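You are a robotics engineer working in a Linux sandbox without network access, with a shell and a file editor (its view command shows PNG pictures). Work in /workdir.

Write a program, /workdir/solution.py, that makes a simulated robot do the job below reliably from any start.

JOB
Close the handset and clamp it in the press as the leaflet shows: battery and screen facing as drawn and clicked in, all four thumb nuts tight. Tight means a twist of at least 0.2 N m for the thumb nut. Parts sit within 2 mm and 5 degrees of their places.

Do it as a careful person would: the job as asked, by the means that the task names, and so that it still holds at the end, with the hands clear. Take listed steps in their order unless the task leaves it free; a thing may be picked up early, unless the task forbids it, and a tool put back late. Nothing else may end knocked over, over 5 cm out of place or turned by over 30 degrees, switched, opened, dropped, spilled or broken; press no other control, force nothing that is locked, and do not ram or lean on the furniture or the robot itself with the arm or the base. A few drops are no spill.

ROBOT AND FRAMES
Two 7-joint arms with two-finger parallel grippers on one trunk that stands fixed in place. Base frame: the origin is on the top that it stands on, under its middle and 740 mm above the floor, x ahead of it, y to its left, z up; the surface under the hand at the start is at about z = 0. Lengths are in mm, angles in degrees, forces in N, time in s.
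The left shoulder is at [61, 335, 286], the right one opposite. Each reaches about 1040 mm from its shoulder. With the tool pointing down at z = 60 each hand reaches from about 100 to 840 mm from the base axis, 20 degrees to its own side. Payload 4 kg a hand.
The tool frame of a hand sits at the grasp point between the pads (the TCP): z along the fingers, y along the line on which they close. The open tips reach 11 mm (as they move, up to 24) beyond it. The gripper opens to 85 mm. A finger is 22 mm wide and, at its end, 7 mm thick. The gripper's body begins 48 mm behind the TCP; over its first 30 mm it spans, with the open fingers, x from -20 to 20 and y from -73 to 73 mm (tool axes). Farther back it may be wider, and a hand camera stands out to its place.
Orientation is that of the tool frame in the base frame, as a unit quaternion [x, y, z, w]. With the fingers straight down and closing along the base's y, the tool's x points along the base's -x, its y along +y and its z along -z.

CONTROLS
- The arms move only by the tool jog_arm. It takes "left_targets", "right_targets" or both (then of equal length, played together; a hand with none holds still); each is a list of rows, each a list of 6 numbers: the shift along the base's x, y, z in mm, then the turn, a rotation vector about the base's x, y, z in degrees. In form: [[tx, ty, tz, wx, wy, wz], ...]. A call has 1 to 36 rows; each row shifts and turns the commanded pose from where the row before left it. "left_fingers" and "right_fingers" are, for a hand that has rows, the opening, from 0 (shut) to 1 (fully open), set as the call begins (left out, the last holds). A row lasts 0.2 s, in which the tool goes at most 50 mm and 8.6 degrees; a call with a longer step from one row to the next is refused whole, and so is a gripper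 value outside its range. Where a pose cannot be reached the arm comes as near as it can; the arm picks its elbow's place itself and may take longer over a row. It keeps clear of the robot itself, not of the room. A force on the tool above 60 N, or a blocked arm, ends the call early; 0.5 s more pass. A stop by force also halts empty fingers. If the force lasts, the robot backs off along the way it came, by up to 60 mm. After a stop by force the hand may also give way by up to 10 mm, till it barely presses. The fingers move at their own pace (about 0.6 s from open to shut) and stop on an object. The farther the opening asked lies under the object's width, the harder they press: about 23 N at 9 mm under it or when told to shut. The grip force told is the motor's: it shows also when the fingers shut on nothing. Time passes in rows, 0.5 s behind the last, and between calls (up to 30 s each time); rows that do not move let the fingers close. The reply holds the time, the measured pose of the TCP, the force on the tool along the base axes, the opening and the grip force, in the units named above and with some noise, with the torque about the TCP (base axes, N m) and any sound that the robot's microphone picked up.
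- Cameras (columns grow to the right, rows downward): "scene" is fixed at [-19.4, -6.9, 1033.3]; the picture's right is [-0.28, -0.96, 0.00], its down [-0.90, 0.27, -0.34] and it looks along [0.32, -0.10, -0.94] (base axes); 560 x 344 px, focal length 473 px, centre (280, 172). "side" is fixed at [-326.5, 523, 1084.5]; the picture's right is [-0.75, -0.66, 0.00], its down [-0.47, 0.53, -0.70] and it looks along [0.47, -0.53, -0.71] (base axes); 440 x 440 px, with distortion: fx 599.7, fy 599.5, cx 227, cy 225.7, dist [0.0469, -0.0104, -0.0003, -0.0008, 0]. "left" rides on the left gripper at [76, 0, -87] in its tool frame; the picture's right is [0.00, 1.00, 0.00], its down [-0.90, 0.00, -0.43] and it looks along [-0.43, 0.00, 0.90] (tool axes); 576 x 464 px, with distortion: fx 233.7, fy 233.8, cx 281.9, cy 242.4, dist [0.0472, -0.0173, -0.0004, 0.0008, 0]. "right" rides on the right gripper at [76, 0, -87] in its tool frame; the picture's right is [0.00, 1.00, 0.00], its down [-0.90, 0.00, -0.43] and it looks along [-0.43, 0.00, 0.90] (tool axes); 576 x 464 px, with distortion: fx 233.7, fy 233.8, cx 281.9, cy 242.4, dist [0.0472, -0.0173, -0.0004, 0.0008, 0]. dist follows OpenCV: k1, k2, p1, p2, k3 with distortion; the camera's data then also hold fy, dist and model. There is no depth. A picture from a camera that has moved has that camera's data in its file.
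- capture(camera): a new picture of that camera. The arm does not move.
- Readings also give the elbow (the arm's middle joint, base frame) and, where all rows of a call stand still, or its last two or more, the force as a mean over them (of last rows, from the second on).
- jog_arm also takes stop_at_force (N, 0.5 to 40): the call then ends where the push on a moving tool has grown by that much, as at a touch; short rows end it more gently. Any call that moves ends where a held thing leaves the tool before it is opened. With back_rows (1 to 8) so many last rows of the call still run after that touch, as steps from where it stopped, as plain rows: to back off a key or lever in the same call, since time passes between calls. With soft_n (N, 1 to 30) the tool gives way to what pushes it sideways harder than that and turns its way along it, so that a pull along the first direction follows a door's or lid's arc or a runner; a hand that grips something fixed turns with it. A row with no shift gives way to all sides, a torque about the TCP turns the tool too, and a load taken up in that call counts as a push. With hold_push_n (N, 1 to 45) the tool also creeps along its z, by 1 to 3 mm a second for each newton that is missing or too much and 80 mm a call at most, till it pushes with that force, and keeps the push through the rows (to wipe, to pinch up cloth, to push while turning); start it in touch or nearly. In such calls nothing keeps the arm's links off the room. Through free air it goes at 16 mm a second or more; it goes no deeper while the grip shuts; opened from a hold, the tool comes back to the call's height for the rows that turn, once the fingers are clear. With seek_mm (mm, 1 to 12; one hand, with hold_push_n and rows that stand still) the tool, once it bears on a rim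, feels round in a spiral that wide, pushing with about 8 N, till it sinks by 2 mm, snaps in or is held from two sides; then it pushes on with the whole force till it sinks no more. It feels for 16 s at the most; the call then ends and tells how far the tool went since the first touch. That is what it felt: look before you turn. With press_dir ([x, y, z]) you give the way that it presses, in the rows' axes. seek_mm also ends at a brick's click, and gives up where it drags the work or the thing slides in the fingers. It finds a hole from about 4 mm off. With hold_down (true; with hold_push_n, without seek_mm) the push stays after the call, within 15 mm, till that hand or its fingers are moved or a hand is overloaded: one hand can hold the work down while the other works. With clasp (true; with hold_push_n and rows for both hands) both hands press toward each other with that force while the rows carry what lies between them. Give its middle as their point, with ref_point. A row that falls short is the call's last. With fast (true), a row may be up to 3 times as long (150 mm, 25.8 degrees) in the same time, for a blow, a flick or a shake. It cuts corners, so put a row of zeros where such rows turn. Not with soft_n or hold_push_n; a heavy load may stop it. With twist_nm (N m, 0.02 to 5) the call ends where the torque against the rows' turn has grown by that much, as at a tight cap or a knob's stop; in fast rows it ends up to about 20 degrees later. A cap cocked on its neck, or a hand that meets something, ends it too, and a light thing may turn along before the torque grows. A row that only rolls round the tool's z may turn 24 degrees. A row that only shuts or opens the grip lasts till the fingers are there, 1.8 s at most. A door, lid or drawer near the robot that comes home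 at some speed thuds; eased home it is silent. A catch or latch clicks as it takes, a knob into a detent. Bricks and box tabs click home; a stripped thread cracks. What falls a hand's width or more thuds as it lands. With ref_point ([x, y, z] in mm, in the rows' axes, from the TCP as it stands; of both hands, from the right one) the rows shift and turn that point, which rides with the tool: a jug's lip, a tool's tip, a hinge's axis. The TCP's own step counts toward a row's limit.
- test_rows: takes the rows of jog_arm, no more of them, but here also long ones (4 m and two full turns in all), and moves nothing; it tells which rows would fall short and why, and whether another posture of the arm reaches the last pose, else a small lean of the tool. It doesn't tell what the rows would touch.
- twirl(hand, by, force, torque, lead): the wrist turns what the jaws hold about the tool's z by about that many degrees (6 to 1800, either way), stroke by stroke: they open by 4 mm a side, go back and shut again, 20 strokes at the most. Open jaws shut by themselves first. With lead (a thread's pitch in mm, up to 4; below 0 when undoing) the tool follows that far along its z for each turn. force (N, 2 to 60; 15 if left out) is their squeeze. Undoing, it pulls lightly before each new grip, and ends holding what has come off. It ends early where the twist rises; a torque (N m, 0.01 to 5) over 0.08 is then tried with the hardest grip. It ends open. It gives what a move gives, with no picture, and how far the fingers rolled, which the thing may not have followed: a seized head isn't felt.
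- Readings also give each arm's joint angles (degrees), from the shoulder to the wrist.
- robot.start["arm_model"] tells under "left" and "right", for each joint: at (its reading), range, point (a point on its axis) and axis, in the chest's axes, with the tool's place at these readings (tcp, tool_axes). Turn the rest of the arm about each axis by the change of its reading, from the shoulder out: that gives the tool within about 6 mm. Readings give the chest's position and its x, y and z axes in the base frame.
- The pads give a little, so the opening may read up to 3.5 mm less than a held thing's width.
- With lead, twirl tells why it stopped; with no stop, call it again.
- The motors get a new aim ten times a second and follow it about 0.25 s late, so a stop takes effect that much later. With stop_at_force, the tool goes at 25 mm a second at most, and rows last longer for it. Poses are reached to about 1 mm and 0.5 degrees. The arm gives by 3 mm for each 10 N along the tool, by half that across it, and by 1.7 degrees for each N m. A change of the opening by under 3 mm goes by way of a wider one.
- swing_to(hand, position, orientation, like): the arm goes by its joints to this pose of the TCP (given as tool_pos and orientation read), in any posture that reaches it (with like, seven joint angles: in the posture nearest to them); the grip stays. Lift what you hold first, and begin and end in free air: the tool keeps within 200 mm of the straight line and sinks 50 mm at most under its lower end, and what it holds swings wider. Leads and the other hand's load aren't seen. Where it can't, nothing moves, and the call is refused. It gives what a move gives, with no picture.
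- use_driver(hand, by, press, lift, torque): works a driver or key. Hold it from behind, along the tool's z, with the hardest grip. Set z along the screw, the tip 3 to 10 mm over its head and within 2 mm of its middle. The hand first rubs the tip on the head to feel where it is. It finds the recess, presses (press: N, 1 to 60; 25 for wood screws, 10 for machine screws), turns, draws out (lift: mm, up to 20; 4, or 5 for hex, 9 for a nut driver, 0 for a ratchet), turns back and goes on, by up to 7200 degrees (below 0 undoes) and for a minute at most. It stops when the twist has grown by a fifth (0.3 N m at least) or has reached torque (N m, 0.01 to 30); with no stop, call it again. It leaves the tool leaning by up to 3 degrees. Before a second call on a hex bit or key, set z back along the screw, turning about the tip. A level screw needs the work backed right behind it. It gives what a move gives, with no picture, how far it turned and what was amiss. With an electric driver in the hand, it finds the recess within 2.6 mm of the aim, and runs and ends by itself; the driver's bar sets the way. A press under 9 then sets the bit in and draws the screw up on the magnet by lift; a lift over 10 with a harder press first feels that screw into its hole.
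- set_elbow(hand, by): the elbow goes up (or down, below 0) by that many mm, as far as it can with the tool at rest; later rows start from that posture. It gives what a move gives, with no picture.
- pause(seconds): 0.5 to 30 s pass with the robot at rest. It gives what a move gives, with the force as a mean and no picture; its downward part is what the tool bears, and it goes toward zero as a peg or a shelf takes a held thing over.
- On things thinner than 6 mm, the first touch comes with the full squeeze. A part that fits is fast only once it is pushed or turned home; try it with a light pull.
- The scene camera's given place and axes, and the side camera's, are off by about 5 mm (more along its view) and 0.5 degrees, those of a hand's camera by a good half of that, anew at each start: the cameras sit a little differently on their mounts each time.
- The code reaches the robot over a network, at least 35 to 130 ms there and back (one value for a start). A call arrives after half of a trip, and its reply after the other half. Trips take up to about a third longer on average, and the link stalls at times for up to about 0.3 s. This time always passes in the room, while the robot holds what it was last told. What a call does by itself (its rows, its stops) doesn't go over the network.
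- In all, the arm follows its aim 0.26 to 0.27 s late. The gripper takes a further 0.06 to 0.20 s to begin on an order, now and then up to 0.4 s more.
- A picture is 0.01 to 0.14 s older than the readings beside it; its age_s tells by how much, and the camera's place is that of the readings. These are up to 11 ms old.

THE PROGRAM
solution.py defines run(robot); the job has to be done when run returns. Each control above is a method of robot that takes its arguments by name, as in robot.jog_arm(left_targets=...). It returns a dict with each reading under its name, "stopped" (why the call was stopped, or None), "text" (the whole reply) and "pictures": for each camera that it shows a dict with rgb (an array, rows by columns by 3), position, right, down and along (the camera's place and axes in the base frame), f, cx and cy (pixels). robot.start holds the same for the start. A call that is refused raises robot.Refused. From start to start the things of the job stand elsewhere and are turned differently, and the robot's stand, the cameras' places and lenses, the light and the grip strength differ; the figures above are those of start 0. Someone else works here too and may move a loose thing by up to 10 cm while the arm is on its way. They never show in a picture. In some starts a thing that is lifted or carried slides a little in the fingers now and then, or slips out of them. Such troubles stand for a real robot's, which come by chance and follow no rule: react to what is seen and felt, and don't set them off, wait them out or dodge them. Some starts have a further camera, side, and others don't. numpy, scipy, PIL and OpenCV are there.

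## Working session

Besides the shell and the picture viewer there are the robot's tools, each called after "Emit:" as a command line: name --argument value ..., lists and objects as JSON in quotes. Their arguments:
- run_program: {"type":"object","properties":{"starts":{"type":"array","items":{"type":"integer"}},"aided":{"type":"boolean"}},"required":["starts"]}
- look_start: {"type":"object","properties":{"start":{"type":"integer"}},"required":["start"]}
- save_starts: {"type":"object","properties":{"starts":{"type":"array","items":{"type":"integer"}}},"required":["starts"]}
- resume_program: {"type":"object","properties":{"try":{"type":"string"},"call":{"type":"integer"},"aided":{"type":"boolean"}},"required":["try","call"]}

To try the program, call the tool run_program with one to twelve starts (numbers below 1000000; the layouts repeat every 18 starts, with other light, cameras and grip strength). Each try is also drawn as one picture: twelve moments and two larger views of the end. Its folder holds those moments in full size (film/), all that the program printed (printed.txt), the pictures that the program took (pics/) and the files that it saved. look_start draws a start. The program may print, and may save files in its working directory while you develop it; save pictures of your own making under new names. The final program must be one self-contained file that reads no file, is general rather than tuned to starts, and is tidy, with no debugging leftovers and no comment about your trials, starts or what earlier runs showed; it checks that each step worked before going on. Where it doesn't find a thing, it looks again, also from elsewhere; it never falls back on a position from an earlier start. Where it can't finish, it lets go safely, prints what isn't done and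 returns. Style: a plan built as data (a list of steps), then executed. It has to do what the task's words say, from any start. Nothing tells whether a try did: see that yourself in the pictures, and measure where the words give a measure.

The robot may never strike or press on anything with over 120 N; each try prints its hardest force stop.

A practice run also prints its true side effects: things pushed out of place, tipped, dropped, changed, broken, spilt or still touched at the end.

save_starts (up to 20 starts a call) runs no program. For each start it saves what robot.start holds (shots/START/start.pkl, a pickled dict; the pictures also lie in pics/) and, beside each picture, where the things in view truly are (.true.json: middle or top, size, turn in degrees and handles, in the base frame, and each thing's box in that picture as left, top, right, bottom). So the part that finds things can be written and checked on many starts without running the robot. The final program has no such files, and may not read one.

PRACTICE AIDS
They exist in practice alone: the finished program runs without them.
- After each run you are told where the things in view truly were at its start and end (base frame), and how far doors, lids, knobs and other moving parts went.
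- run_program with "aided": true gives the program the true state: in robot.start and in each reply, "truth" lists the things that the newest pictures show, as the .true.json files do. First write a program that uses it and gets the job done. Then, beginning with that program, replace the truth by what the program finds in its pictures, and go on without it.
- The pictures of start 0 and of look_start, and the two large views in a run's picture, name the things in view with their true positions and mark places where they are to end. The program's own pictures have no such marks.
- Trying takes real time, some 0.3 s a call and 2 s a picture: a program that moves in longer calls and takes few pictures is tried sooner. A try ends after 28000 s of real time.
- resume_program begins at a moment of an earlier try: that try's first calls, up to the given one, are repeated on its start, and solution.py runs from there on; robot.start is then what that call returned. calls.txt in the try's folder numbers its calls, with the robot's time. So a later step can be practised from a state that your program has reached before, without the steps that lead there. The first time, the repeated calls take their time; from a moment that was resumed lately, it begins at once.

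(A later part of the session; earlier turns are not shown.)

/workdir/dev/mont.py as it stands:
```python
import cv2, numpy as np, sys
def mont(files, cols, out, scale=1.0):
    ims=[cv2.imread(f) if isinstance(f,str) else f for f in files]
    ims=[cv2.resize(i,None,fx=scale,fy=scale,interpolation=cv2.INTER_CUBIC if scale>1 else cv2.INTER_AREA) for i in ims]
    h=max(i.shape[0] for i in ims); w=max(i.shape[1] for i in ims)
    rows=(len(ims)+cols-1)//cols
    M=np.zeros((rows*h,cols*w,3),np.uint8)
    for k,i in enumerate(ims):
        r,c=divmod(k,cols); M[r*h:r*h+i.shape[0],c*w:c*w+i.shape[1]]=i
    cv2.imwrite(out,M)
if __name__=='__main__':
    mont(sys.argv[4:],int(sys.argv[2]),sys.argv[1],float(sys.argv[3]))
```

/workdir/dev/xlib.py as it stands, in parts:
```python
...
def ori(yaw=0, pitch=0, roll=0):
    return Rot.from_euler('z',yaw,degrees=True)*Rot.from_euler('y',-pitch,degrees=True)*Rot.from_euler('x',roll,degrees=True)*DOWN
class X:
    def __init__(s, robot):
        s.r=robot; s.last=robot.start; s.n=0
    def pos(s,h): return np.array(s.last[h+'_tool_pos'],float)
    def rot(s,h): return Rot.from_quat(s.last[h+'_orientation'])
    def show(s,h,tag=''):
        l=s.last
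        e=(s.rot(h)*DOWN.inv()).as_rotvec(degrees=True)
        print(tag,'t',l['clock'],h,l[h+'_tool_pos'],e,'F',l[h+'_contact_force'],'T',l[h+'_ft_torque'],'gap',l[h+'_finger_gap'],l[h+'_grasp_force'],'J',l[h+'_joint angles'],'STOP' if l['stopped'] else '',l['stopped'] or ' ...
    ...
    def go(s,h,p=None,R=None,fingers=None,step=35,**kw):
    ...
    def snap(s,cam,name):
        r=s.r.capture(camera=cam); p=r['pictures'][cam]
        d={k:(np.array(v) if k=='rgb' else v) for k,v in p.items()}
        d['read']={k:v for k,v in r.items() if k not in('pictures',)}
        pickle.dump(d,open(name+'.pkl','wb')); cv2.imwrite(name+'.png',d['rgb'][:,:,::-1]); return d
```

View /workdir/dev/a.png

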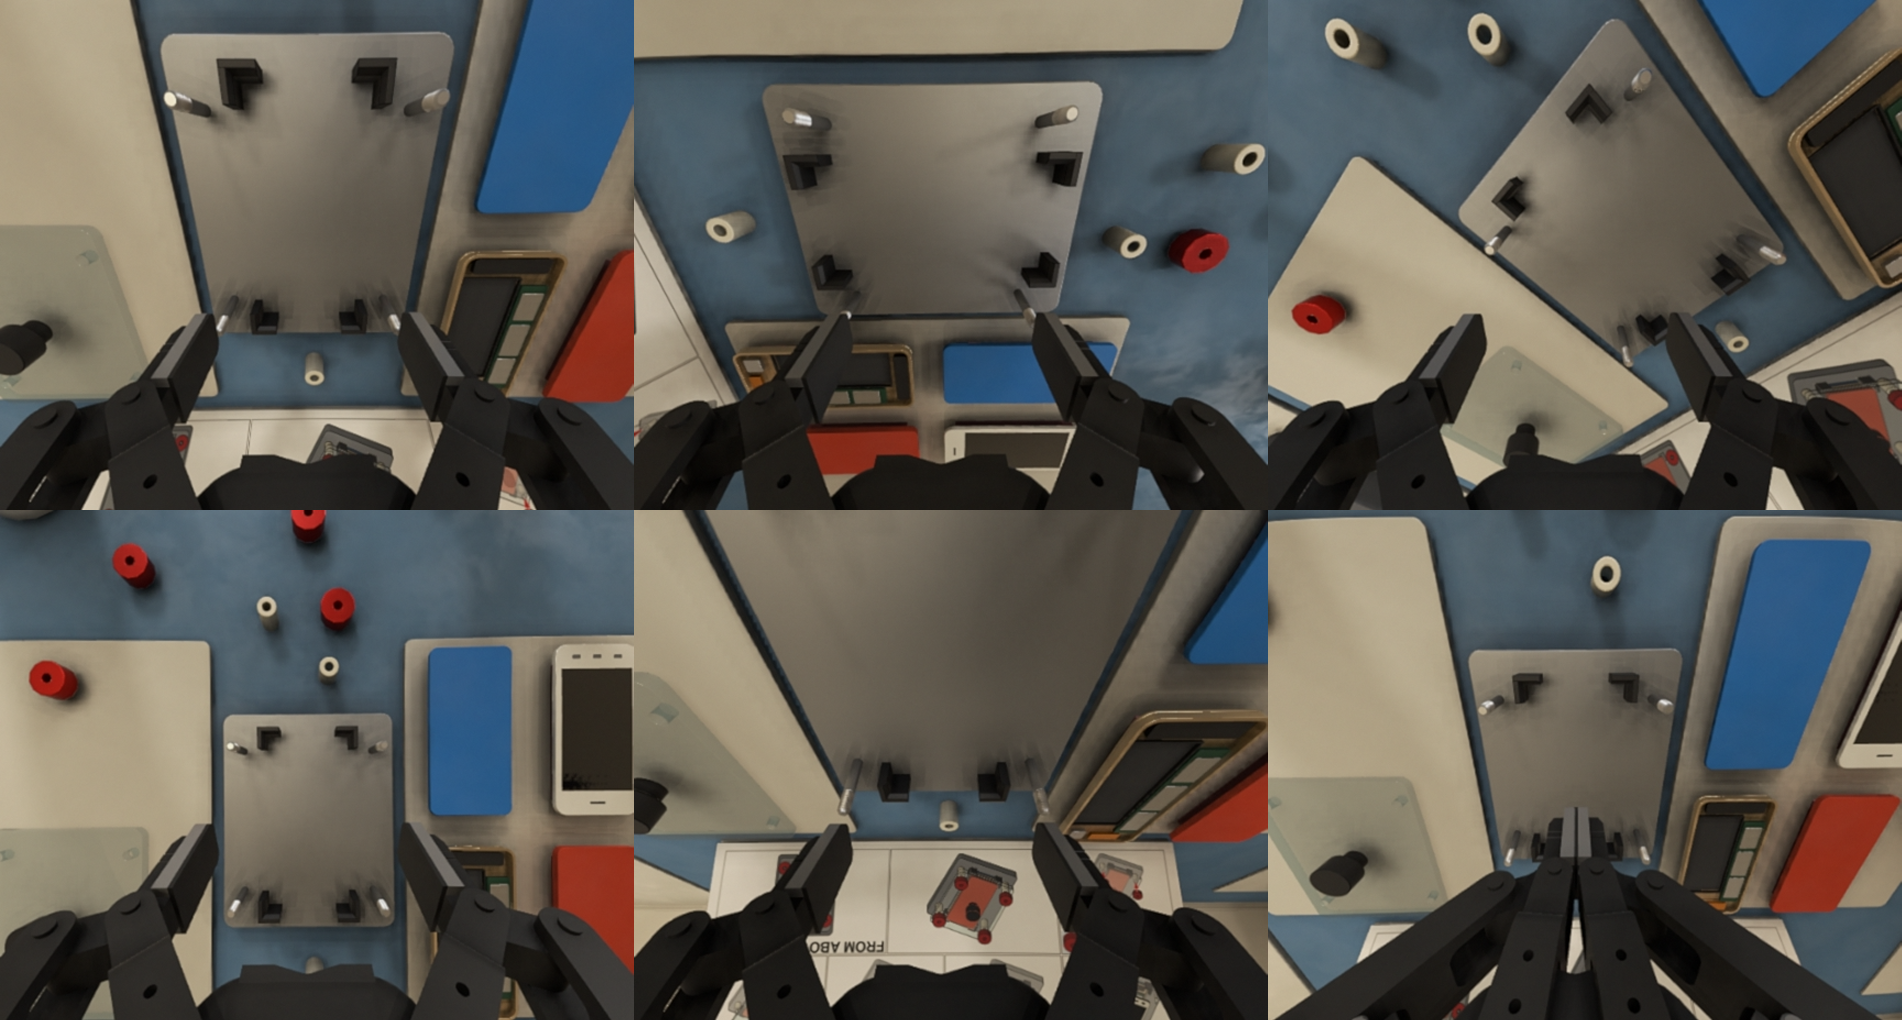

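View /workdir/dev/b.png

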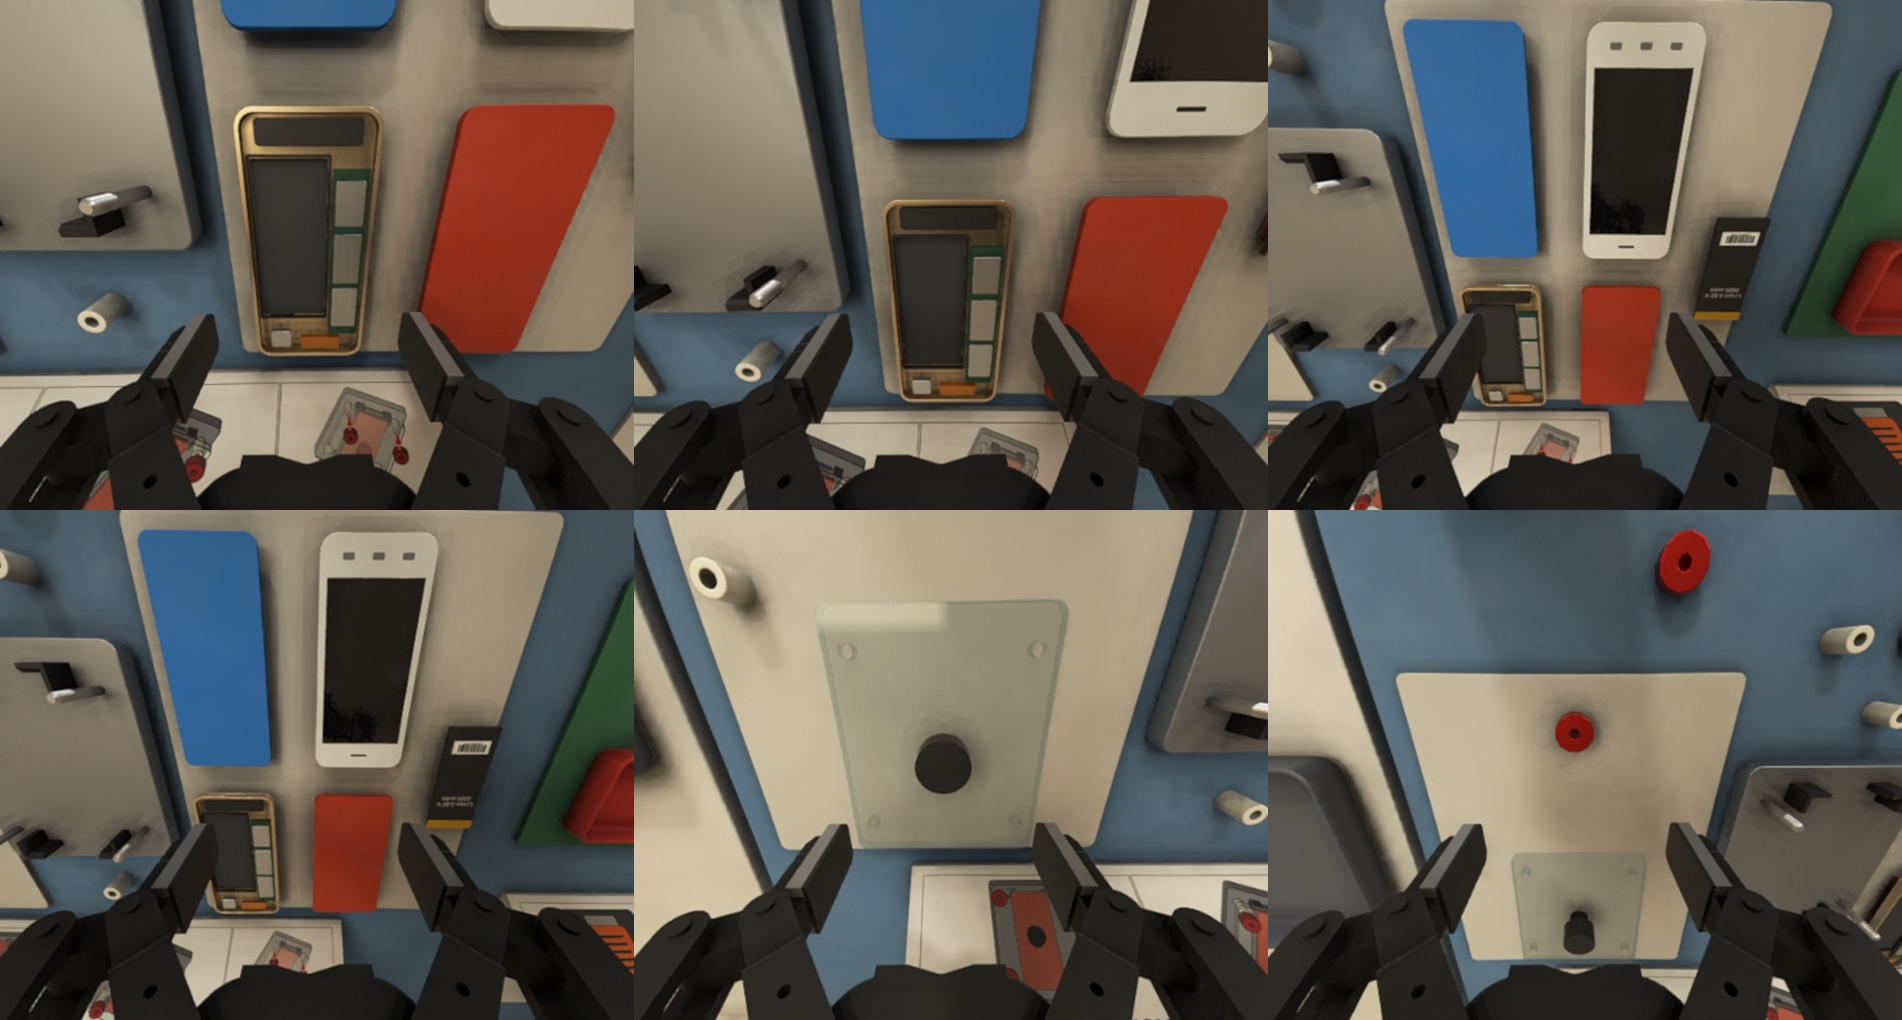

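```bash
cd /workdir; cat > dev/vis0.py <<'E'
import numpy as np, cv2, pickle
from scipy.spatial.transform import Rotation as Rot
from scipy.optimize import least_squares
from scipy.ndimage import map_coordinates
np.set_printoptions(precision=2, suppress=True, linewidth=200)
class View:
    def __init__(s,p,cal=None):
        s.rgb=np.asarray(p['rgb']); s.img=s.rgb.astype(np.float32)
        s.R0=np.array([p['right'],p['down'],p['along']],float).T; s.p0=np.array(p['position'],float)
        u,_,vt=np.linalg.svd(s.R0); s.R0=u@vt
        s.fx=p['f']; s.fy=p.get('fy',p['f']); s.cx=p['cx']; s.cy=p['cy']; s.d=np.array(p['dist'] if p.get('dist') is not None else [0]*5,float)
        s.read=p.get('read'); s.set(np.zeros(7) if cal is None else cal)
    def set(s,cal):
        s.R=s.R0@Rot.from_rotvec(np.radians(cal[3:6])).as_matrix(); s.p=s.p0+s.R0@cal[:3]; s.k=1+(cal[6]/100 if len(cal)>6 else 0)
    def proj(s,P):
        c=(np.asarray(P,float)-s.p)@s.R; z=np.maximum(c[...,2],1); x=c[...,0]/z; y=c[...,1]/z
        r=np.minimum(x*x+y*y,3); k1,k2,p1,p2,k3=s.d; g=1+r*(k1+r*(k2+r*k3))
        return np.stack([s.k*s.fx*(x*g+2*p1*x*y+p2*(r+2*x*x))+s.cx, s.k*s.fy*(y*g+p1*(r+2*y*y)+2*p2*x*y)+s.cy],-1)
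    def ray(s,uv):
        uv=np.asarray(uv,float).reshape(-1,1,2)
        K=np.array([[s.k*s.fx,0,s.cx],[0,s.k*s.fy,s.cy],[0,0,1]])
        n=cv2.undistortPoints(uv,K,s.d).reshape(-1,2)
        return np.c_[n,np.ones(len(n))]@s.R.T
    def back(s,uv,z):
        d=s.ray(uv); return s.p+d*((z-s.p[2])/d[:,2])[:,None]
    def ortho(s,c,z,half,res):
        xs=np.arange(-half[0],half[0]+1e-6,res); ys=np.arange(-half[1],half[1]+1e-6,res)
        X,Y=np.meshgrid(c[0]-xs,c[1]-ys,indexing='ij')
        uv=s.proj(np.stack([X,Y,np.full_like(X,z)],-1)).astype(np.float32)
        return cv2.remap(s.rgb,uv[...,0],uv[...,1],cv2.INTER_CUBIC)
def load(f,cal=None): return View(pickle.load(open(f,'rb')),cal)
def grid(im,half,res,step=10):
    im=im.copy()
    for ax in (0,1):
        for v in range(-int(half[ax]//step)*step,int(half[ax])+1,step):
            k=int(round((half[ax]-v)/res))
            if ax==0: cv2.line(im,(0,k),(12,k),(255,255,0),1); cv2.putText(im,str(v),(14,k+4),0,0.4,(255,255,0),1); im[k:k+1,::8]=(255,255,0)
            else: cv2.line(im,(k,0),(k,12),(255,255,0),1); cv2.putText(im,str(v),(k-10,24),0,0.4,(255,255,0),1); im[::8,k:k+1]=(255,255,0)
    return im
def rect(L,W,z,r=8,step=3,c=(0,0)):
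    P=[];N=[]
    for ax,(a,b) in enumerate(((L,W),(W,L))):
        t=np.linspace(-b/2+r,b/2-r,max(2,int((b-2*r)/step)))
        for sg in (1,-1):
            for v in t:
                P.append([sg*a/2,v,z] if ax==0 else [v,sg*a/2,z]); N.append([sg,0,0] if ax==0 else [0,sg,0])
    return np.array(P,float)+[c[0],c[1],0],np.array(N,float)
def edges(v,P,N,rng):
    uv=v.proj(P); T=np.cross(N,[0,0,1.]); t=v.proj(P+0.1*T)-uv; t/=np.linalg.norm(t,axis=1)[:,None]
    n=np.c_[t[:,1],-t[:,0]]; n*=np.sign(np.sum(n*(v.proj(P+0.1*N)-uv),1))[:,None]
    s=np.arange(-rng-1,rng+1.01,0.25)
    prof=0
    for o in (-1,0,1):
        q=(uv[:,None]+s[None,:,None]*n[:,None]+o*t[:,None]).astype(np.float32)
        prof=prof+cv2.remap(v.img,q[...,0],q[...,1],cv2.INTER_CUBIC)/3
    g=np.linalg.norm(prof[:,4:]-prof[:,:-4],axis=2); ss=s[2:-2]
    k=np.clip(g.argmax(1),1,len(ss)-2); i=np.arange(len(k)); a,b,c=g[i,k-1],g[i,k],g[i,k+1]
    off=ss[k]+0.25*np.clip(0.5*(a-c)/np.minimum(a-2*b+c,-1e-6),-1,1)
    ok=(b>8)&(uv[:,0]>6)&(uv[:,0]<570)&(uv[:,1]>6)&(uv[:,1]<280)&(abs(off)<rng)
    return uv+off[:,None]*n,n,ok
def place(P,q):
    c,s=np.cos(np.radians(q[2])),np.sin(np.radians(q[2]))
    return P@np.array([[c,s,0],[-s,c,0],[0,0,1]])+[q[0],q[1],0]
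E
cat > dev/c1.py <<'E'
import sys; sys.path.insert(0,'dev')
from vis0 import *
R='runs/005_start2/'
V=[load(R+n+'.pkl') for n in 'cal0 cal1 cal2 cal3 cal4 cal6 cal7 hand scr nut plate'.split()]
objs=[(160,128,16,10,(345,-105,0)),(124,59,18,8,(280,15,0)),(124,59,19,8,(427,105,0))]
x=np.r_[np.zeros(7),[v for o in objs for v in (*o[4],o[0],o[1],o[2])]].astype(float); x0=x.copy()
def pts(x,j):
    q=x[7+6*j:13+6*j]; P,N=rect(objs[j][0],objs[j][1],0,objs[j][3]); P=P*[q[3]/objs[j][0],q[4]/objs[j][1],1]+[0,0,q[5]]
    return place(P,q),place(N,[0,0,q[2]])
for rng in (8,6,4,3,2,2,2):
    obs=[]
    for v in V:
        v.set(x[:7])
        for j in range(len(objs)):
            P,N=pts(x,j); e,n,ok=edges(v,P,N,rng); ok&=np.sum((P-v.p)*N,1)>0
            obs.append((v,j,e[ok],n[ok],ok))
    def res(x):
        r=[]; PP=[pts(x,j)[0] for j in range(len(objs))]
        for v,j,e,n,ok in obs:
            v.set(x[:7]); r.append(np.sum((v.proj(PP[j][ok])-e)*n,1))
        w=np.r_[[.01]*6,.1,([0,0,0,.1,.1,.1] if rng<3 else [0,0,0,10,10,10])*3]
        return np.concatenate(r+[(x-x0)*w])
    s=least_squares(res,x,loss='soft_l1',f_scale=0.3); x=s.x
    print(rng,len(s.fun),np.median(abs(s.fun)),x[:7],x[7:])
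np.save('dev/cal005.npy',x[:7])
E
python3 dev/c1.py
```

```text
8 1199 0.28268788869474926 [ 1.75 -1.18 -0.48  0.21 -0.    0.29 -0.02] [ 344.55 -104.75    0.04  159.12  127.79   16.36  279.49   14.81    0.06  123.96   58.99   18.    426.38  105.14    0.06  124.     59.     19.  ]
6 1244 0.2916529999184607 [ 1.61 -0.92 -0.09  0.25  0.09  0.3  -0.12] [ 344.79 -104.79    0.06  159.11  127.5    16.19  279.82   15.06    0.08  123.73   58.99   17.98  426.64  105.26    0.09  124.     59.     19.  ]
4 1244 0.28888755662063414 [ 1.54 -0.92 -0.11  0.26  0.09  0.31 -0.07] [ 344.77 -104.83    0.05  159.08  127.39   16.27  279.82   15.      0.08  123.72   58.99   17.96  426.64  105.16    0.07  124.     59.     19.  ]
3 1246 0.2878003490936272 [ 1.5  -0.88 -0.15  0.27  0.11  0.31 -0.02] [ 344.78 -104.83    0.05  159.06  127.33   16.31  279.84   15.02    0.08  123.72   58.98   17.93  426.66  105.16    0.06  124.     59.     19.  ]
2 1247 0.27255288094211133 [ 1.41 -0.94 -0.14  0.26  0.14  0.3   0.25] [ 344.75 -104.84    0.06  158.41  126.6    16.84  279.96   14.87    0.11  122.93   57.45   18.7   426.61  105.9     0.06  124.03   59.03   17.96]
2 1246 0.2662534725410054 [ 1.39 -0.93 -0.16  0.26  0.14  0.3   0.26] [ 344.75 -104.84    0.06  158.38  126.55   16.9   279.97   14.87    0.1   122.97   57.5    18.67  426.59  106.04    0.07  124.     58.98   17.87]
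2 1246 0.26412353004119404 [ 1.4  -0.92 -0.16  0.27  0.14  0.3   0.26] [ 344.75 -104.84    0.06  158.38  126.56   16.91  279.97   14.88    0.11  123.01   57.59   18.6   426.61  105.99    0.07  124.01   59.     17.92]
```

```bash
cd /workdir; cat > dev/c2.py <<'E'
import sys; sys.path.insert(0,'dev')
from vis0 import *
from mont import mont
R='runs/005_start2/'; cal=np.array([1.5,-0.88,-0.15,0.27,0.11,0.31,0])
ims=[]
def g(im): return np.clip(255*(im/255.)**0.6,0,255).astype(np.uint8)[:,:,::-1]
for n,c in [('cal0',(-1,1)),('cal0',(-1,-1)),('cal2',(-1,-1)),('cal2',(1,-1))]:
  for z in (16,32,50):
    v=load(R+n+'.pkl',cal); h=(20,20); cc=(345+c[0]*60,-105+c[1]*38)
    ims.append(grid(g(v.ortho(cc,z,h,0.09)),h,0.09,5))
mont([ims[i*3+j] for j in range(3) for i in range(4)],4,'dev/a.png')
h=(68,36)
ims=[grid(g(load(R+n+'.pkl',cal).ortho(c,z,h,0.14)),h,0.14,10) for n,c,z in [('hand',(427,15),20.5),('hand2',(427,15),20.5),('scr',(280,105),18),]]
mont(ims,3,'dev/b.png')
E
python3 dev/c2.py
```

```text
(no output)
```

View /workdir/dev/a.png

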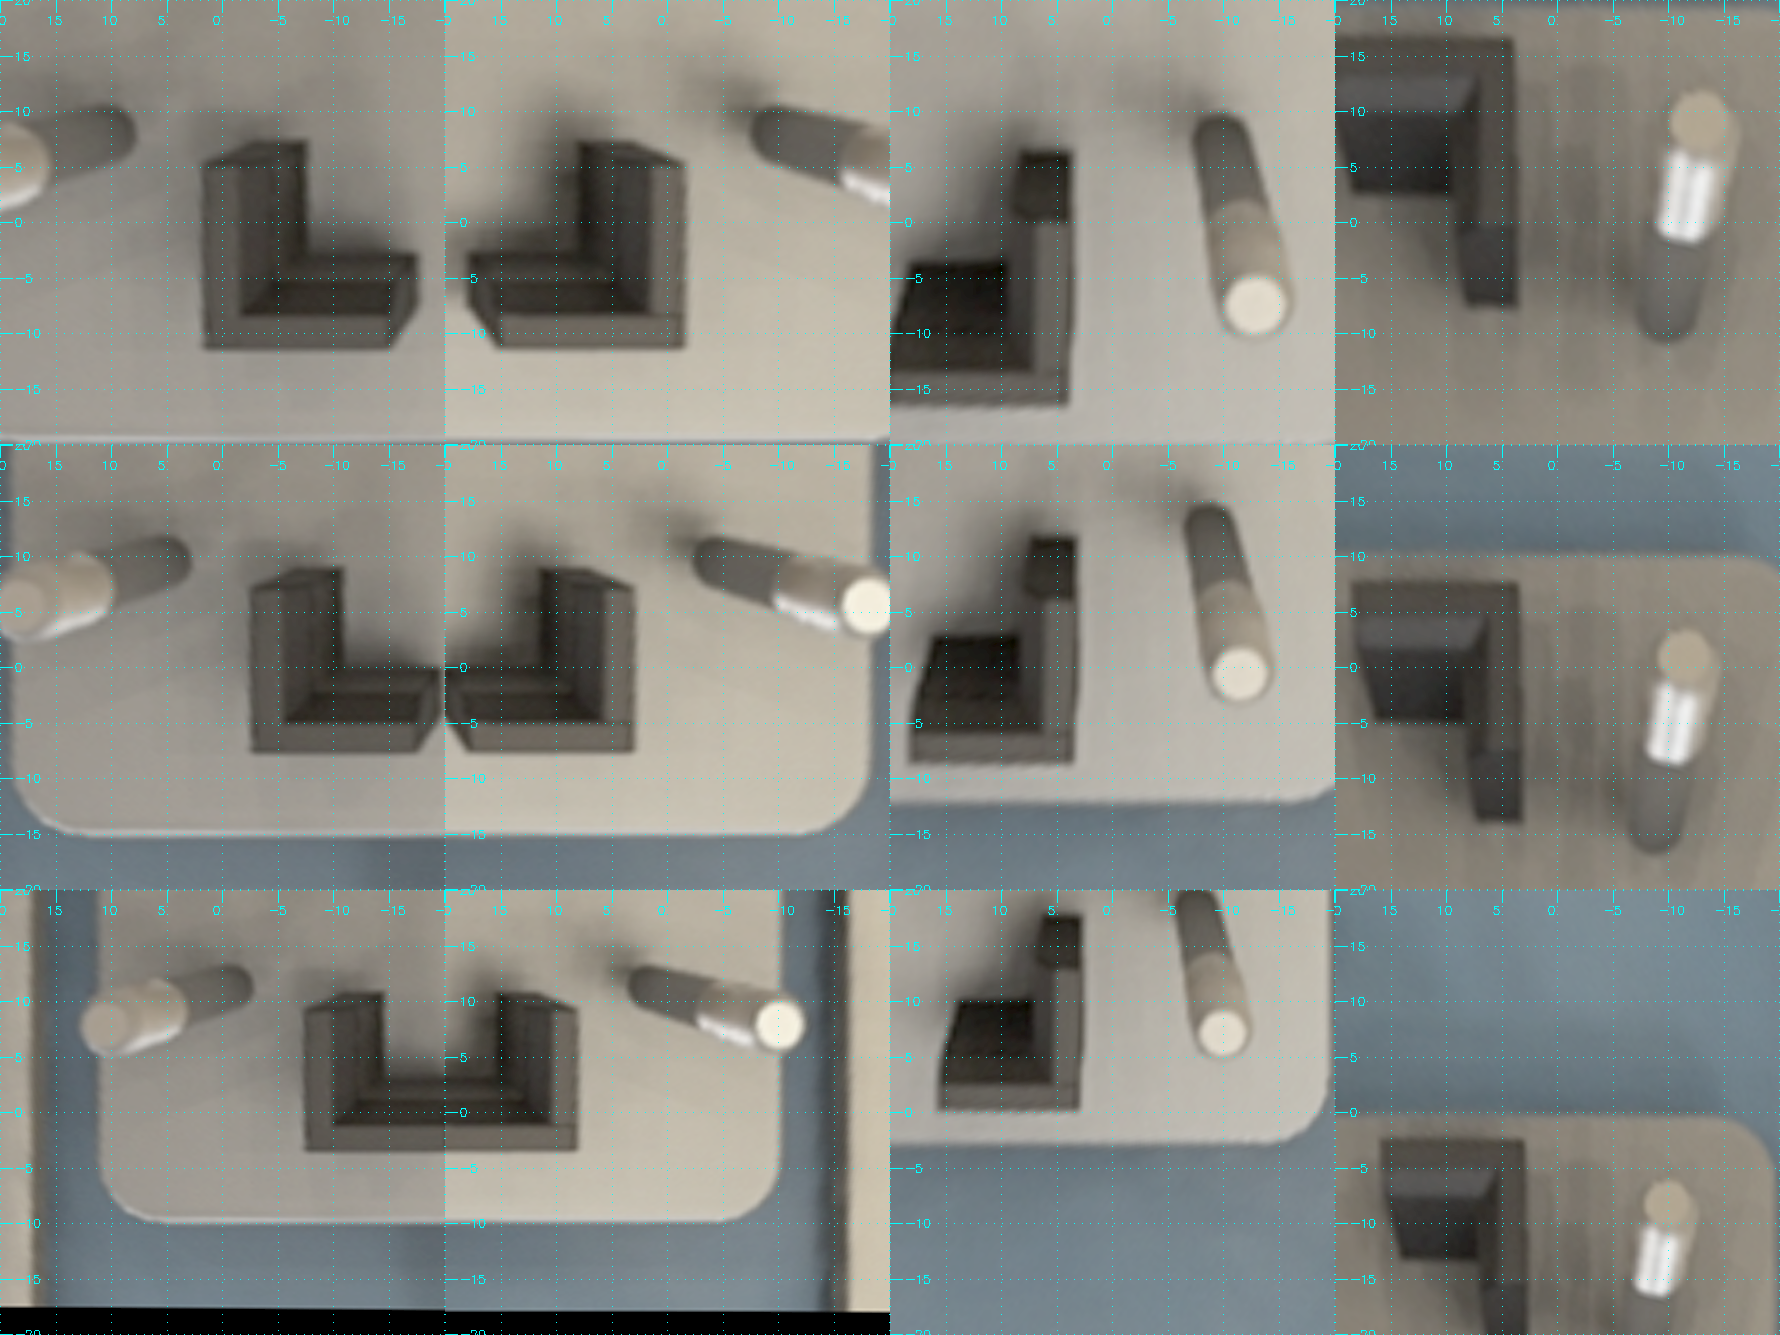

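View /workdir/dev/b.png

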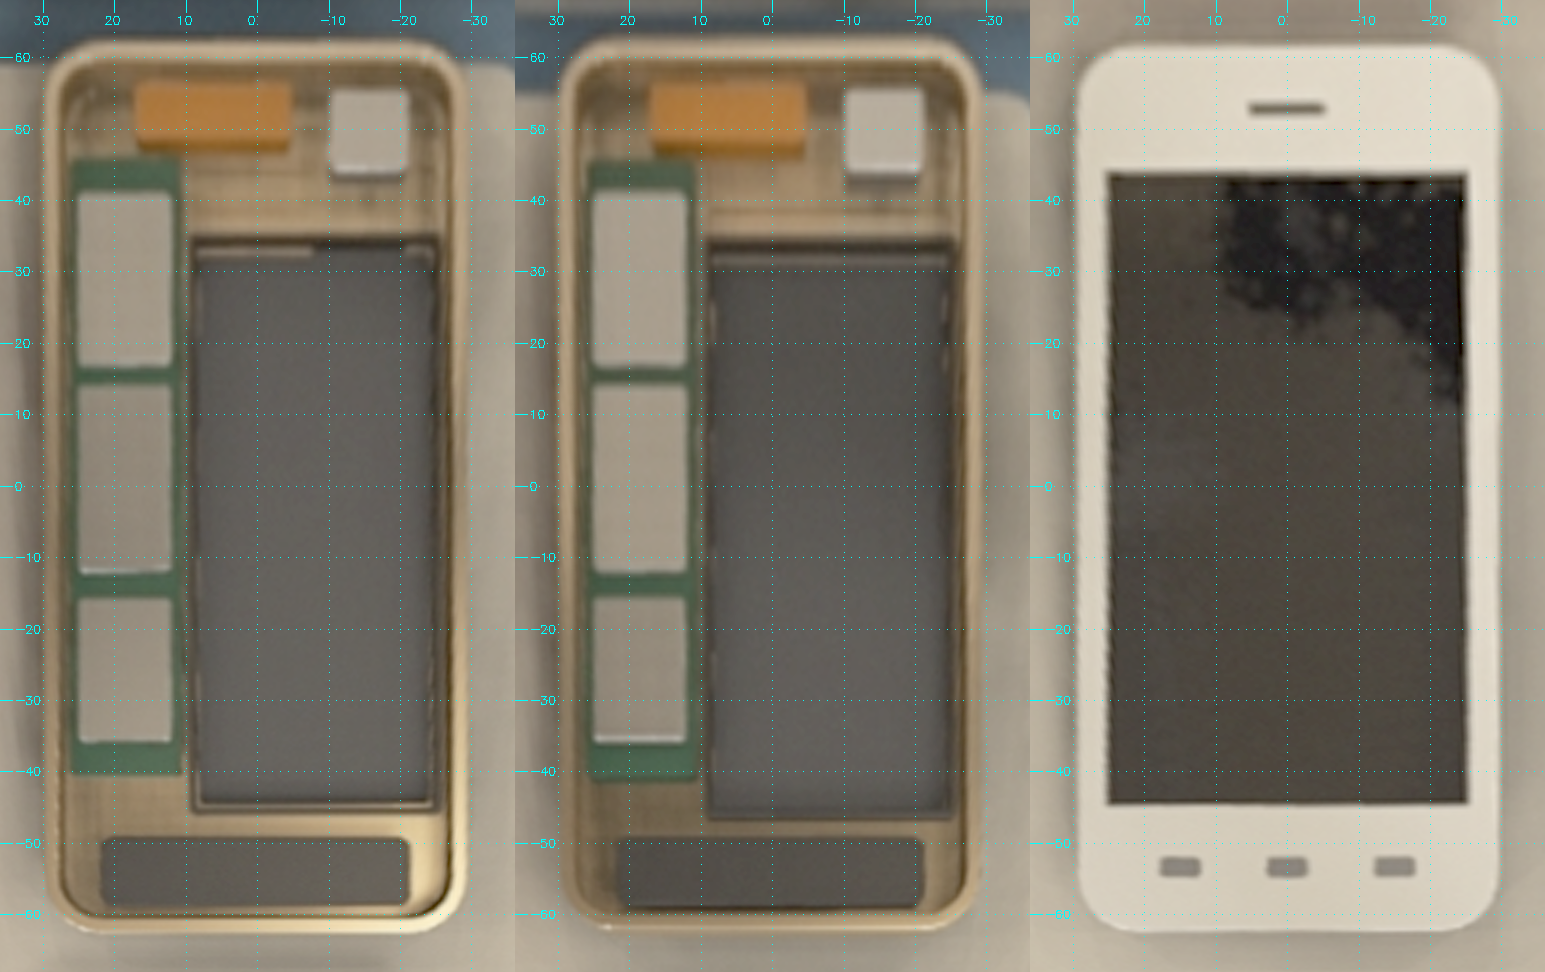

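```bash
cd /workdir; cat > dev/kin.py <<'E'
def rodrigues(axis, a):
    x,y,z=axis; K=np.array([[0,-z,y],[z,0,-x],[-y,x,0]])
    return np.eye(3)+np.sin(a)*K+(1-np.cos(a))*K@K
class Kin:
    def __init__(s,start,h):
        m=start['arm_model'][h]; C=np.array(start['chest axes']).T; o=np.array(start['chest position'])
        s.at=np.array(m['at']); s.lim=np.array(m['range']); s.pt=np.array(m['point'])@C.T+o
        s.ax=np.array(m['axis'])@C.T; s.ax/=np.linalg.norm(s.ax,axis=1)[:,None]
        s.tcp=C@m['tcp']+o; s.R=Rot.from_matrix(C@np.array(m['tool_axes']).T).as_matrix(); s.foot=s.pt[0,:2]; s.sign=s.ax[0,2]
    def fk(s,q):
        R=np.eye(3); t=np.zeros(3); P=[];A=[]
        for i in range(7):
            P.append(R@s.pt[i]+t); A.append(R@s.ax[i])
            r=rodrigues(s.ax[i],np.radians(q[i]-s.at[i])); t=t+R@(s.pt[i]-r@s.pt[i]); R=R@r
        return R@s.tcp+t,R@s.R,np.array(P),np.array(A)
    def ik(s,p,R,seed=None,swivel=0):
        R=R.as_matrix(); p=np.array(p,float)
        if seed is None:
            w=p-310*R[:,2]; az=np.degrees(np.arctan2(*(w[:2]-s.foot)[::-1]))
            rel=np.degrees(np.arctan2(-R[0,1],R[1,1]))-az
            seed=[s.sign*az,25,0,105,0,50,(s.sign*rel)%360-180]
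        q=np.array(seed,float); q[2]=swivel; F=[0,1,3,4,5,6]
        for i in range(40):
            t,Rq,P,A=s.fk(q); e=np.r_[p-t,300*Rot.from_matrix(R@Rq.T).as_rotvec()]
            if np.abs(e).max()<0.3: q=(q+180)%360-180; return q
            J=np.r_[np.cross(A,t-P).T,300*A.T][:,F]
            d=np.degrees(np.linalg.solve(J.T@J+100*np.eye(6),J.T@e)); q[F]+=d*min(1,25/np.abs(d).max())
        return None
E
cat > dev/k1.py <<'E'
exec(open('dev/xlib.py').read()); exec(open('dev/kin.py').read())
import json,glob
st=pickle.load(open('shots/2/start.pkl','rb'))
K={h:Kin(st,h) for h in ('left','right')}
print(K['right'].fk([72.9, 36.0, 42.8, 117.2, -37.2, 41.3, -96.6])[:2],'341.7, -66.0, 74.6')
for h in K:
  for p,y in [([345,-105,35],0),([345,-105,35],90),([345,-105,35],-30),([345,-405,35],0),([336,252,35],0),([237,-261,33],0),([239,-171,33],0),([140,-22,33],0)]:
    print(h,p,y,K[h].ik(p,ori(y)))
for r in (89,120,150,180,210,240,260,280):
    print(r,[(t,None if (q:=K['right'].ik([60+r,-330,25],ori(0,-t))) is None else q[[1,3,5]].round().tolist()) for t in (0,10,20,30,40)])
rs=[]
for s in range(18):
    T={}
    for f in glob.glob(f'shots/{s}/pics/*.true.json')+glob.glob(f'shots/{s+18}/pics/*.true.json'):
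        for t in json.load(open(f))['things']:
            if t['name'] in('stop sleeve','thumb nut'): T[(t['name'],round(t['centre'][0]/9),round(t['centre'][1]/9))]=t['centre']
    print(s,sorted((int(np.hypot(c[0]-60,c[1]+330)),int(np.degrees(np.arctan2(c[1]+330,c[0]-60))),k[0][0]) for k,c in T.items() if np.hypot(c[0]-60,c[1]+330)<270), min(int(np.hypot(c[0],c[1])) for c in T.values()))
E
python3 dev/k1.py
```

```text
(array([341.72, -65.67,  74.82]), array([[-0.01, -1.  , -0.  ],
       [-1.  ,  0.01, -0.  ],
       [ 0.  ,  0.  , -1.  ]])) 341.7, -66.0, 74.6
left [345, -105, 35] 0 [ 56.65  46.67   0.    90.37  -0.    42.97 123.38]
left [345, -105, 35] 90 [56.65 46.67  0.   90.37 -0.   42.97 33.38]
left [345, -105, 35] -30 [ 56.65  46.67   0.    90.37  -0.    42.97 153.38]
left [345, -405, 35] 0 None
left [336, 252, 35] 0 [ 15.57  30.16   0.   135.94   0.    13.91 164.45]
left [237, -261, 33] 0 [ 73.22  57.17   0.    65.87  -0.    56.95 106.8 ]
left [239, -171, 33] 0 [ 70.21  47.99   0.    87.69  -0.    44.32 109.81]
left [140, -22, 33] 0 [ 76.99  34.61   0.   122.51  -0.    22.88 103.03]
right [345, -105, 35] 0 [ 38.03  34.43   0.   122.12   0.01  23.45 141.94]
right [345, -105, 35] 90 [  38.03   34.42    0.    122.14    0.01   23.43 -128.07]
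right [345, -105, 35] -30 [ 38.02  34.43   0.   122.12   0.01  23.45 111.95]
right [345, -405, 35] 0 [ -15.08   30.54    0.    134.55    0.01   14.91 -164.95]
right [336, 252, 35] 0 [ 64.48  60.55   0.    57.59  -0.    61.85 115.5 ]
right [237, -261, 33] 0 [ 20.79  28.18   0.   153.43  -0.    -1.61 159.19]
right [239, -171, 33] 0 [ 41.23  28.76   0.   144.51   0.04   6.73 138.71]
right [140, -22, 33] 0 [ 75.16  32.09   0.   130.41   0.01  17.5  104.8 ]
89 [(0, None), (10, [36.0, 163.0, -9.0]), (20, [36.0, 154.0, 10.0]), (30, [40.0, 145.0, 25.0]), (40, [46.0, 137.0, 37.0])]
120 [(0, [39.0, 168.0, -27.0]), (10, None), (20, [35.0, 148.0, 17.0]), (30, [40.0, 139.0, 31.0]), (40, [46.0, 131.0, 43.0])]
150 [(0, [33.0, 162.0, -15.0]), (10, [32.0, 151.0, 7.0]), (20, [35.0, 142.0, 22.0]), (30, [41.0, 134.0, 36.0]), (40, [47.0, 126.0, 48.0])]
180 [(0, [31.0, 156.0, -7.0]), (10, [32.0, 146.0, 12.0]), (20, [36.0, 137.0, 27.0]), (30, [41.0, 128.0, 40.0]), (40, [48.0, 120.0, 52.0])]
210 [(0, [30.0, 150.0, -1.0]), (10, [32.0, 141.0, 17.0]), (20, [37.0, 131.0, 32.0]), (30, [42.0, 123.0, 45.0]), (40, [49.0, 114.0, 57.0])]
240 [(0, [31.0, 145.0, 5.0]), (10, [33.0, 135.0, 22.0]), (20, [38.0, 126.0, 36.0]), (30, [44.0, 117.0, 49.0]), (40, [50.0, 108.0, 61.0])]
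260 [(0, [31.0, 141.0, 8.0]), (10, [34.0, 132.0, 24.0]), (20, [39.0, 122.0, 39.0]), (30, [45.0, 113.0, 52.0]), (40, [51.0, 104.0, 64.0])]
280 [(0, [32.0, 138.0, 11.0]), (10, [35.0, 128.0, 27.0]), (20, [40.0, 118.0, 42.0]), (30, [46.0, 109.0, 55.0]), (40, [53.0, 100.0, 67.0])]
0 [(89, 12, 't'), (142, 19, 's'), (179, -23, 't'), (198, 76, 't'), (227, 6, 's'), (242, 33, 's'), (269, 66, 't')] 173
1 [(116, -80, 's'), (117, -118, 's'), (138, 10, 't'), (142, 65, 't'), (176, -24, 's'), (181, 67, 's')] 207
2 [(131, 45, 't'), (183, 11, 't'), (234, 56, 's'), (234, 75, 't')] 155
3 [(126, 76, 't'), (135, 45, 's'), (174, 74, 's'), (221, -22, 't'), (254, 72, 't'), (255, -13, 's')] 161
4 [(81, -48, 's'), (124, 3, 's'), (159, 75, 't'), (220, 76, 't'), (240, 11, 't'), (244, -3, 't')] 159
5 [(103, 61, 't'), (120, 108, 't'), (146, 22, 's'), (206, 21, 't'), (217, 76, 't')] 99
6 [(137, 69, 't'), (162, 34, 't'), (199, 83, 't'), (247, 66, 's')] 72
7 [(119, -6, 's'), (174, -47, 't')] 387
8 [(96, 66, 's'), (140, 70, 's'), (167, 59, 's'), (217, 23, 't'), (261, 64, 't')] 194
9 [(84, 117, 's'), (184, 79, 't'), (233, 26, 's'), (265, 64, 't')] 138
10 [(238, 29, 's'), (253, 16, 's'), (263, 41, 't')] 125
11 [(120, 65, 't'), (163, -30, 't'), (168, 73, 's'), (225, 36, 's'), (246, -11, 't')] 199
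12 [(81, 78, 't'), (172, 17, 's'), (211, 4, 't'), (237, 40, 't'), (241, -9, 's'), (243, 72, 't')] 166
13 [(171, 74, 's'), (178, 14, 't'), (209, 44, 's'), (209, 75, 's'), (238, 34, 't'), (264, 67, 't')] 99
14 [(132, 69, 's'), (155, -22, 's'), (185, 24, 't'), (195, 78, 's'), (213, 68, 't'), (238, -1, 't')] 134
15 [(91, -46, 't'), (135, -56, 's'), (146, 40, 't'), (155, -1, 't'), (213, -22, 's'), (221, 37, 's')] 292
16 [(134, -51, 's'), (177, -73, 't'), (181, -34, 't'), (259, -73, 's')] 458
17 [(94, -4, 's'), (123, 26, 's'), (146, 69, 't'), (183, 60, 's'), (197, 46, 't'), (234, 15, 't')] 222
```

```bash
cd /workdir; cat >> dev/xlib.py <<'E'
    def swing(s,h,p,R,tag='swing',swivel=0):
        q=s.K[h].ik(p,R,swivel=swivel)
        try:
            s.last=s.r.swing_to(hand=h,position=[float(v) for v in p],orientation=[float(v) for v in R.as_quat()],like=[float(v) for v in q]); s.show(h,tag); print('   want',q); s.cmd=(np.array(p,float),R); return True
        except s.r.Refused as e: print(tag,'REFUSED',p,q,e); return False
E
cat dev/kin.py >> dev/xlib.py; sed -i "s/s.r=robot; s.last=robot.start; s.n=0/s.r=robot; s.last=robot.start; s.n=0; s.K={h:Kin(robot.start,h) for h in ('left','right')} if 'arm_model' in robot.start else None/" dev/xlib.py
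cat dev/xlib.py > solution.py; cat >> solution.py <<'E'
def run(robot):
    x=X(robot); h='right'
    x.swing('left',[330,400,300],ori(-20))
    x.swing(h,[345,-105,200],ori())
    x.snap(h,'v0')
    x.go(h,[300,-100,120],ori(0,-50)); x.show(h,'pole'); x.snap(h,'pole1')
    x.swing(h,[300,-100,200],ori(0,0))
    x.swing(h,[100,-110,130],ori(90,-10),'p2'); x.snap(h,'pole2')
    x.swing(h,[300,-100,200],ori(0,0))
    x.swing(h,[300,-330,150],ori(-20,-50),'b'); x.snap(h,'foot')
    x.swing(h,[350,-50,200],ori(0,0))
    x.swing('left',[350,150,220],ori(-90,60),'look'); x.snap('left','hand_y'); x.snap('scene','scene')
    x.go(h,None,ori(90,0)); x.show(h,'turn'); x.snap('left','hand_x')
    x.go(h,None,ori(180,0)); x.show(h,'turn'); x.snap('left','hand_y2')
    x.swing('left',[330,400,300],ori(-20))
    x.swing(h,[300,-330,150],ori(-20,-20))
    x.go(h,[290,-293,50],ori(-20,20)); x.show(h); x.snap(h,'nut_b')
    x.go(h,[200,-293,40],ori(-20,35)); x.show(h); x.snap(h,'nut_side')
    x.go(h,[370,-290,70],ori(-20,45)); x.show(h); x.snap(h,'knob_side')
    x.swing(h,[250,-330,150],ori(-20,-20))
    def test(p,R):
        d=np.array(p)-x.pos(h); w=(R*x.rot(h).inv()).as_rotvec(degrees=True)
        print(p,robot.test_rows(right_targets=[[*d[:2],0,*w],[0,0,d[2],0,0,0]])['text'][:230])
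    for r in (81,95,120):
        for yaw,t in ((-10,35),(-40,35),(-60,45),(-10,50)):
            print(r,yaw,t,end=' '); test([60+r+12,-330,24],ori(yaw,-t))
    x.swing(h,[150,-100,150],ori(45,-10))
    for p in ([50,-52,26],[88,-46,26],[98,-16,26]):
        for yaw,t in ((0,0),(0,-20),(45,0),(-45,-20),(135,0),(120,15)):
            print(yaw,t,end=' '); test(p,ori(yaw,t))
E
```

```text
(no output)
```

Emit:
run_program --starts '[2]'

```text
start 2: the program ran to its end; ended at 112 s after 59 calls; force stops 0; side effects: none; picture: runs/006_start2/film.png
truly, at the start (base frame, mm): press base middle [345.0, -105.0, 25.0], turned -90.0 degrees; blue silicone pad middle [280.0, 15.0, 16.0], turned -90.0 degrees; red silicone pad middle [427.0, 105.0, 17.0], turned -90.0 degrees; open handset middle [427.0, 15.0, 17.0], turned -90.0 degrees; press plate middle [423.0, -290.0, 22.0], turned -90.0 degrees; stop sleeve middle [465.0, -101.0, 10.0], turned -85.0 degrees; stop sleeve middle [345.0, -384.0, 15.0], turned -23.0 degrees; stop sleeve middle [188.0, -134.0, 10.0], turned 162.0 degrees; stop sleeve middle [231.0, -89.0, 10.0], turned 86.0 degrees; long battery middle [353.0, 180.0, 16.0], turned -90.0 degrees; new screen middle [280.0, 105.0, 16.0], turned -90.0 degrees; thumb nut middle [152.0, -236.0, 8.0], turned 83.0 degrees; thumb nut middle [117.0, -103.0, 8.0], turned -161.0 degrees; thumb nut middle [185.0, -82.0, 8.0], turned 17.0 degrees; thumb nut middle [240.0, -293.0, 13.0], turned -108.0 degrees; leaflet middle [614.0, -105.0, 133.0], turned -90.0 degrees
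truly, at the end (base frame, mm): press base middle [345.0, -105.0, 25.0], turned -90.0 degrees; blue silicone pad middle [280.0, 15.0, 16.0], turned -90.0 degrees; red silicone pad middle [427.0, 105.0, 17.0], turned -90.0 degrees; open handset middle [427.0, 15.0, 17.0], turned -90.0 degrees; press plate middle [423.0, -290.0, 22.0], turned -90.0 degrees; stop sleeve middle [465.0, -101.0, 10.0], turned -85.0 degrees; stop sleeve middle [345.0, -384.0, 15.0], turned -23.0 degrees; stop sleeve middle [188.0, -134.0, 10.0], turned 162.0 degrees; stop sleeve middle [231.0, -89.0, 10.0], turned 86.0 degrees; long battery middle [353.0, 180.0, 16.0], turned -90.0 degrees; new screen middle [280.0, 105.0, 16.0], turned -90.0 degrees; thumb nut middle [152.0, -236.0, 8.0], turned 83.0 degrees; thumb nut middle [117.0, -103.0, 8.0], turned -161.0 degrees; thumb nut middle [185.0, -82.0, 8.0], turned 17.0 degrees; thumb nut middle [240.0, -293.0, 13.0], turned -108.0 degrees; clamped phone middle [325.0, 470.0, 19.0], turned -90.0 degrees
row is in reach
120 -60 45 [192, -330, 24] every row is in reach
120 -10 50 [192, -330, 24] every row is in reach
swing t 110.7 right [149.7, -99.8, 149.8] [-4.    9.53 44.72] F [-0.1, 0.1, 0.0] T [0.0, 0.0, 0.04] gap 85.1 0.0 J [60.0, 13.4, -5.0, 126.8, -3.0, 49.5, 162.1]   []
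   want [ 64.18  13.04   0.   127.01  -4.3   49.49 163.87]
0 0 [50, -52, 26] right hand would fall short: row 2 (row 2: the arm would meet the robot's body; short by 76.0 mm and 0.0 degrees; no clear posture reaches the last pose from here)
0 -20 [50, -52, 26] right hand would fall short: row 2 (row 2: the arm would meet the robot's body; short by 37.0 mm and 0.0 degrees; no clear posture reaches the last pose from here)
45 0 [50, -52, 26] right hand would fall short: row 1, 2 (row 1: the arm would meet the robot's body; short by 6.0 mm and 1.0 degrees; no clear posture reaches the last pose from here)
-45 -20 [50, -52, 26] right hand would fall short: row 2 (row 2: joint 4 at its end (1 is at the shoulder); short by 72.0 mm and 0.0 degrees; no clear posture reaches the last pose from here; it does with the tool turned by [-10.0, 10.0, 5.0] degrees a
135 0 [50, -52, 26] every row is in reach
120 15 [50, -52, 26] right hand would fall short: row 2 (row 2: joint 4 at its end (1 is at the shoulder); short by 60.0 mm and 0.0 degrees; no clear posture reaches the last pose from here; it does with the tool turned by [-4.0, -14.0, -3.0] degrees 
0 0 [88, -46, 26] every row is in reach
0 -20 [88, -46, 26] every row is in reach
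45 0 [88, -46, 26] right hand would fall short: row 2 (row 2: the arm would meet the robot's body; short by 36.0 mm and 0.0 degrees; no clear posture reaches the last pose from here)
-45 -20 [88, -46, 26] every row is in reach
135 0 [88, -46, 26] every row is in reach
120 15 [88, -46, 26] right hand would fall short: row 2 (row 2: joint 4 at its end (1 is at the shoulder); short by 11.0 mm and 0.0 degrees; no clear posture reaches the last pose from here; it does with the tool turned by [-4.0, -14.0, -3.0] degrees 
0 0 [98, -16, 26] right hand would fall short: row 2 (row 2: the arm would meet the robot's body; short by 39.0 mm and 0.0 degrees; no clear posture reaches the last pose from here; it does with the tool turned by [-11.0, 11.0, 0.0] degrees about t
0 -20 [98, -16, 26] every row is in reach
45 0 [98, -16, 26] every row is in reach
-45 -20 [98, -16, 26] every row is in reach
135 0 [98, -16, 26] every row is in reach
120 15 [98, -16, 26] every row is in reach
```

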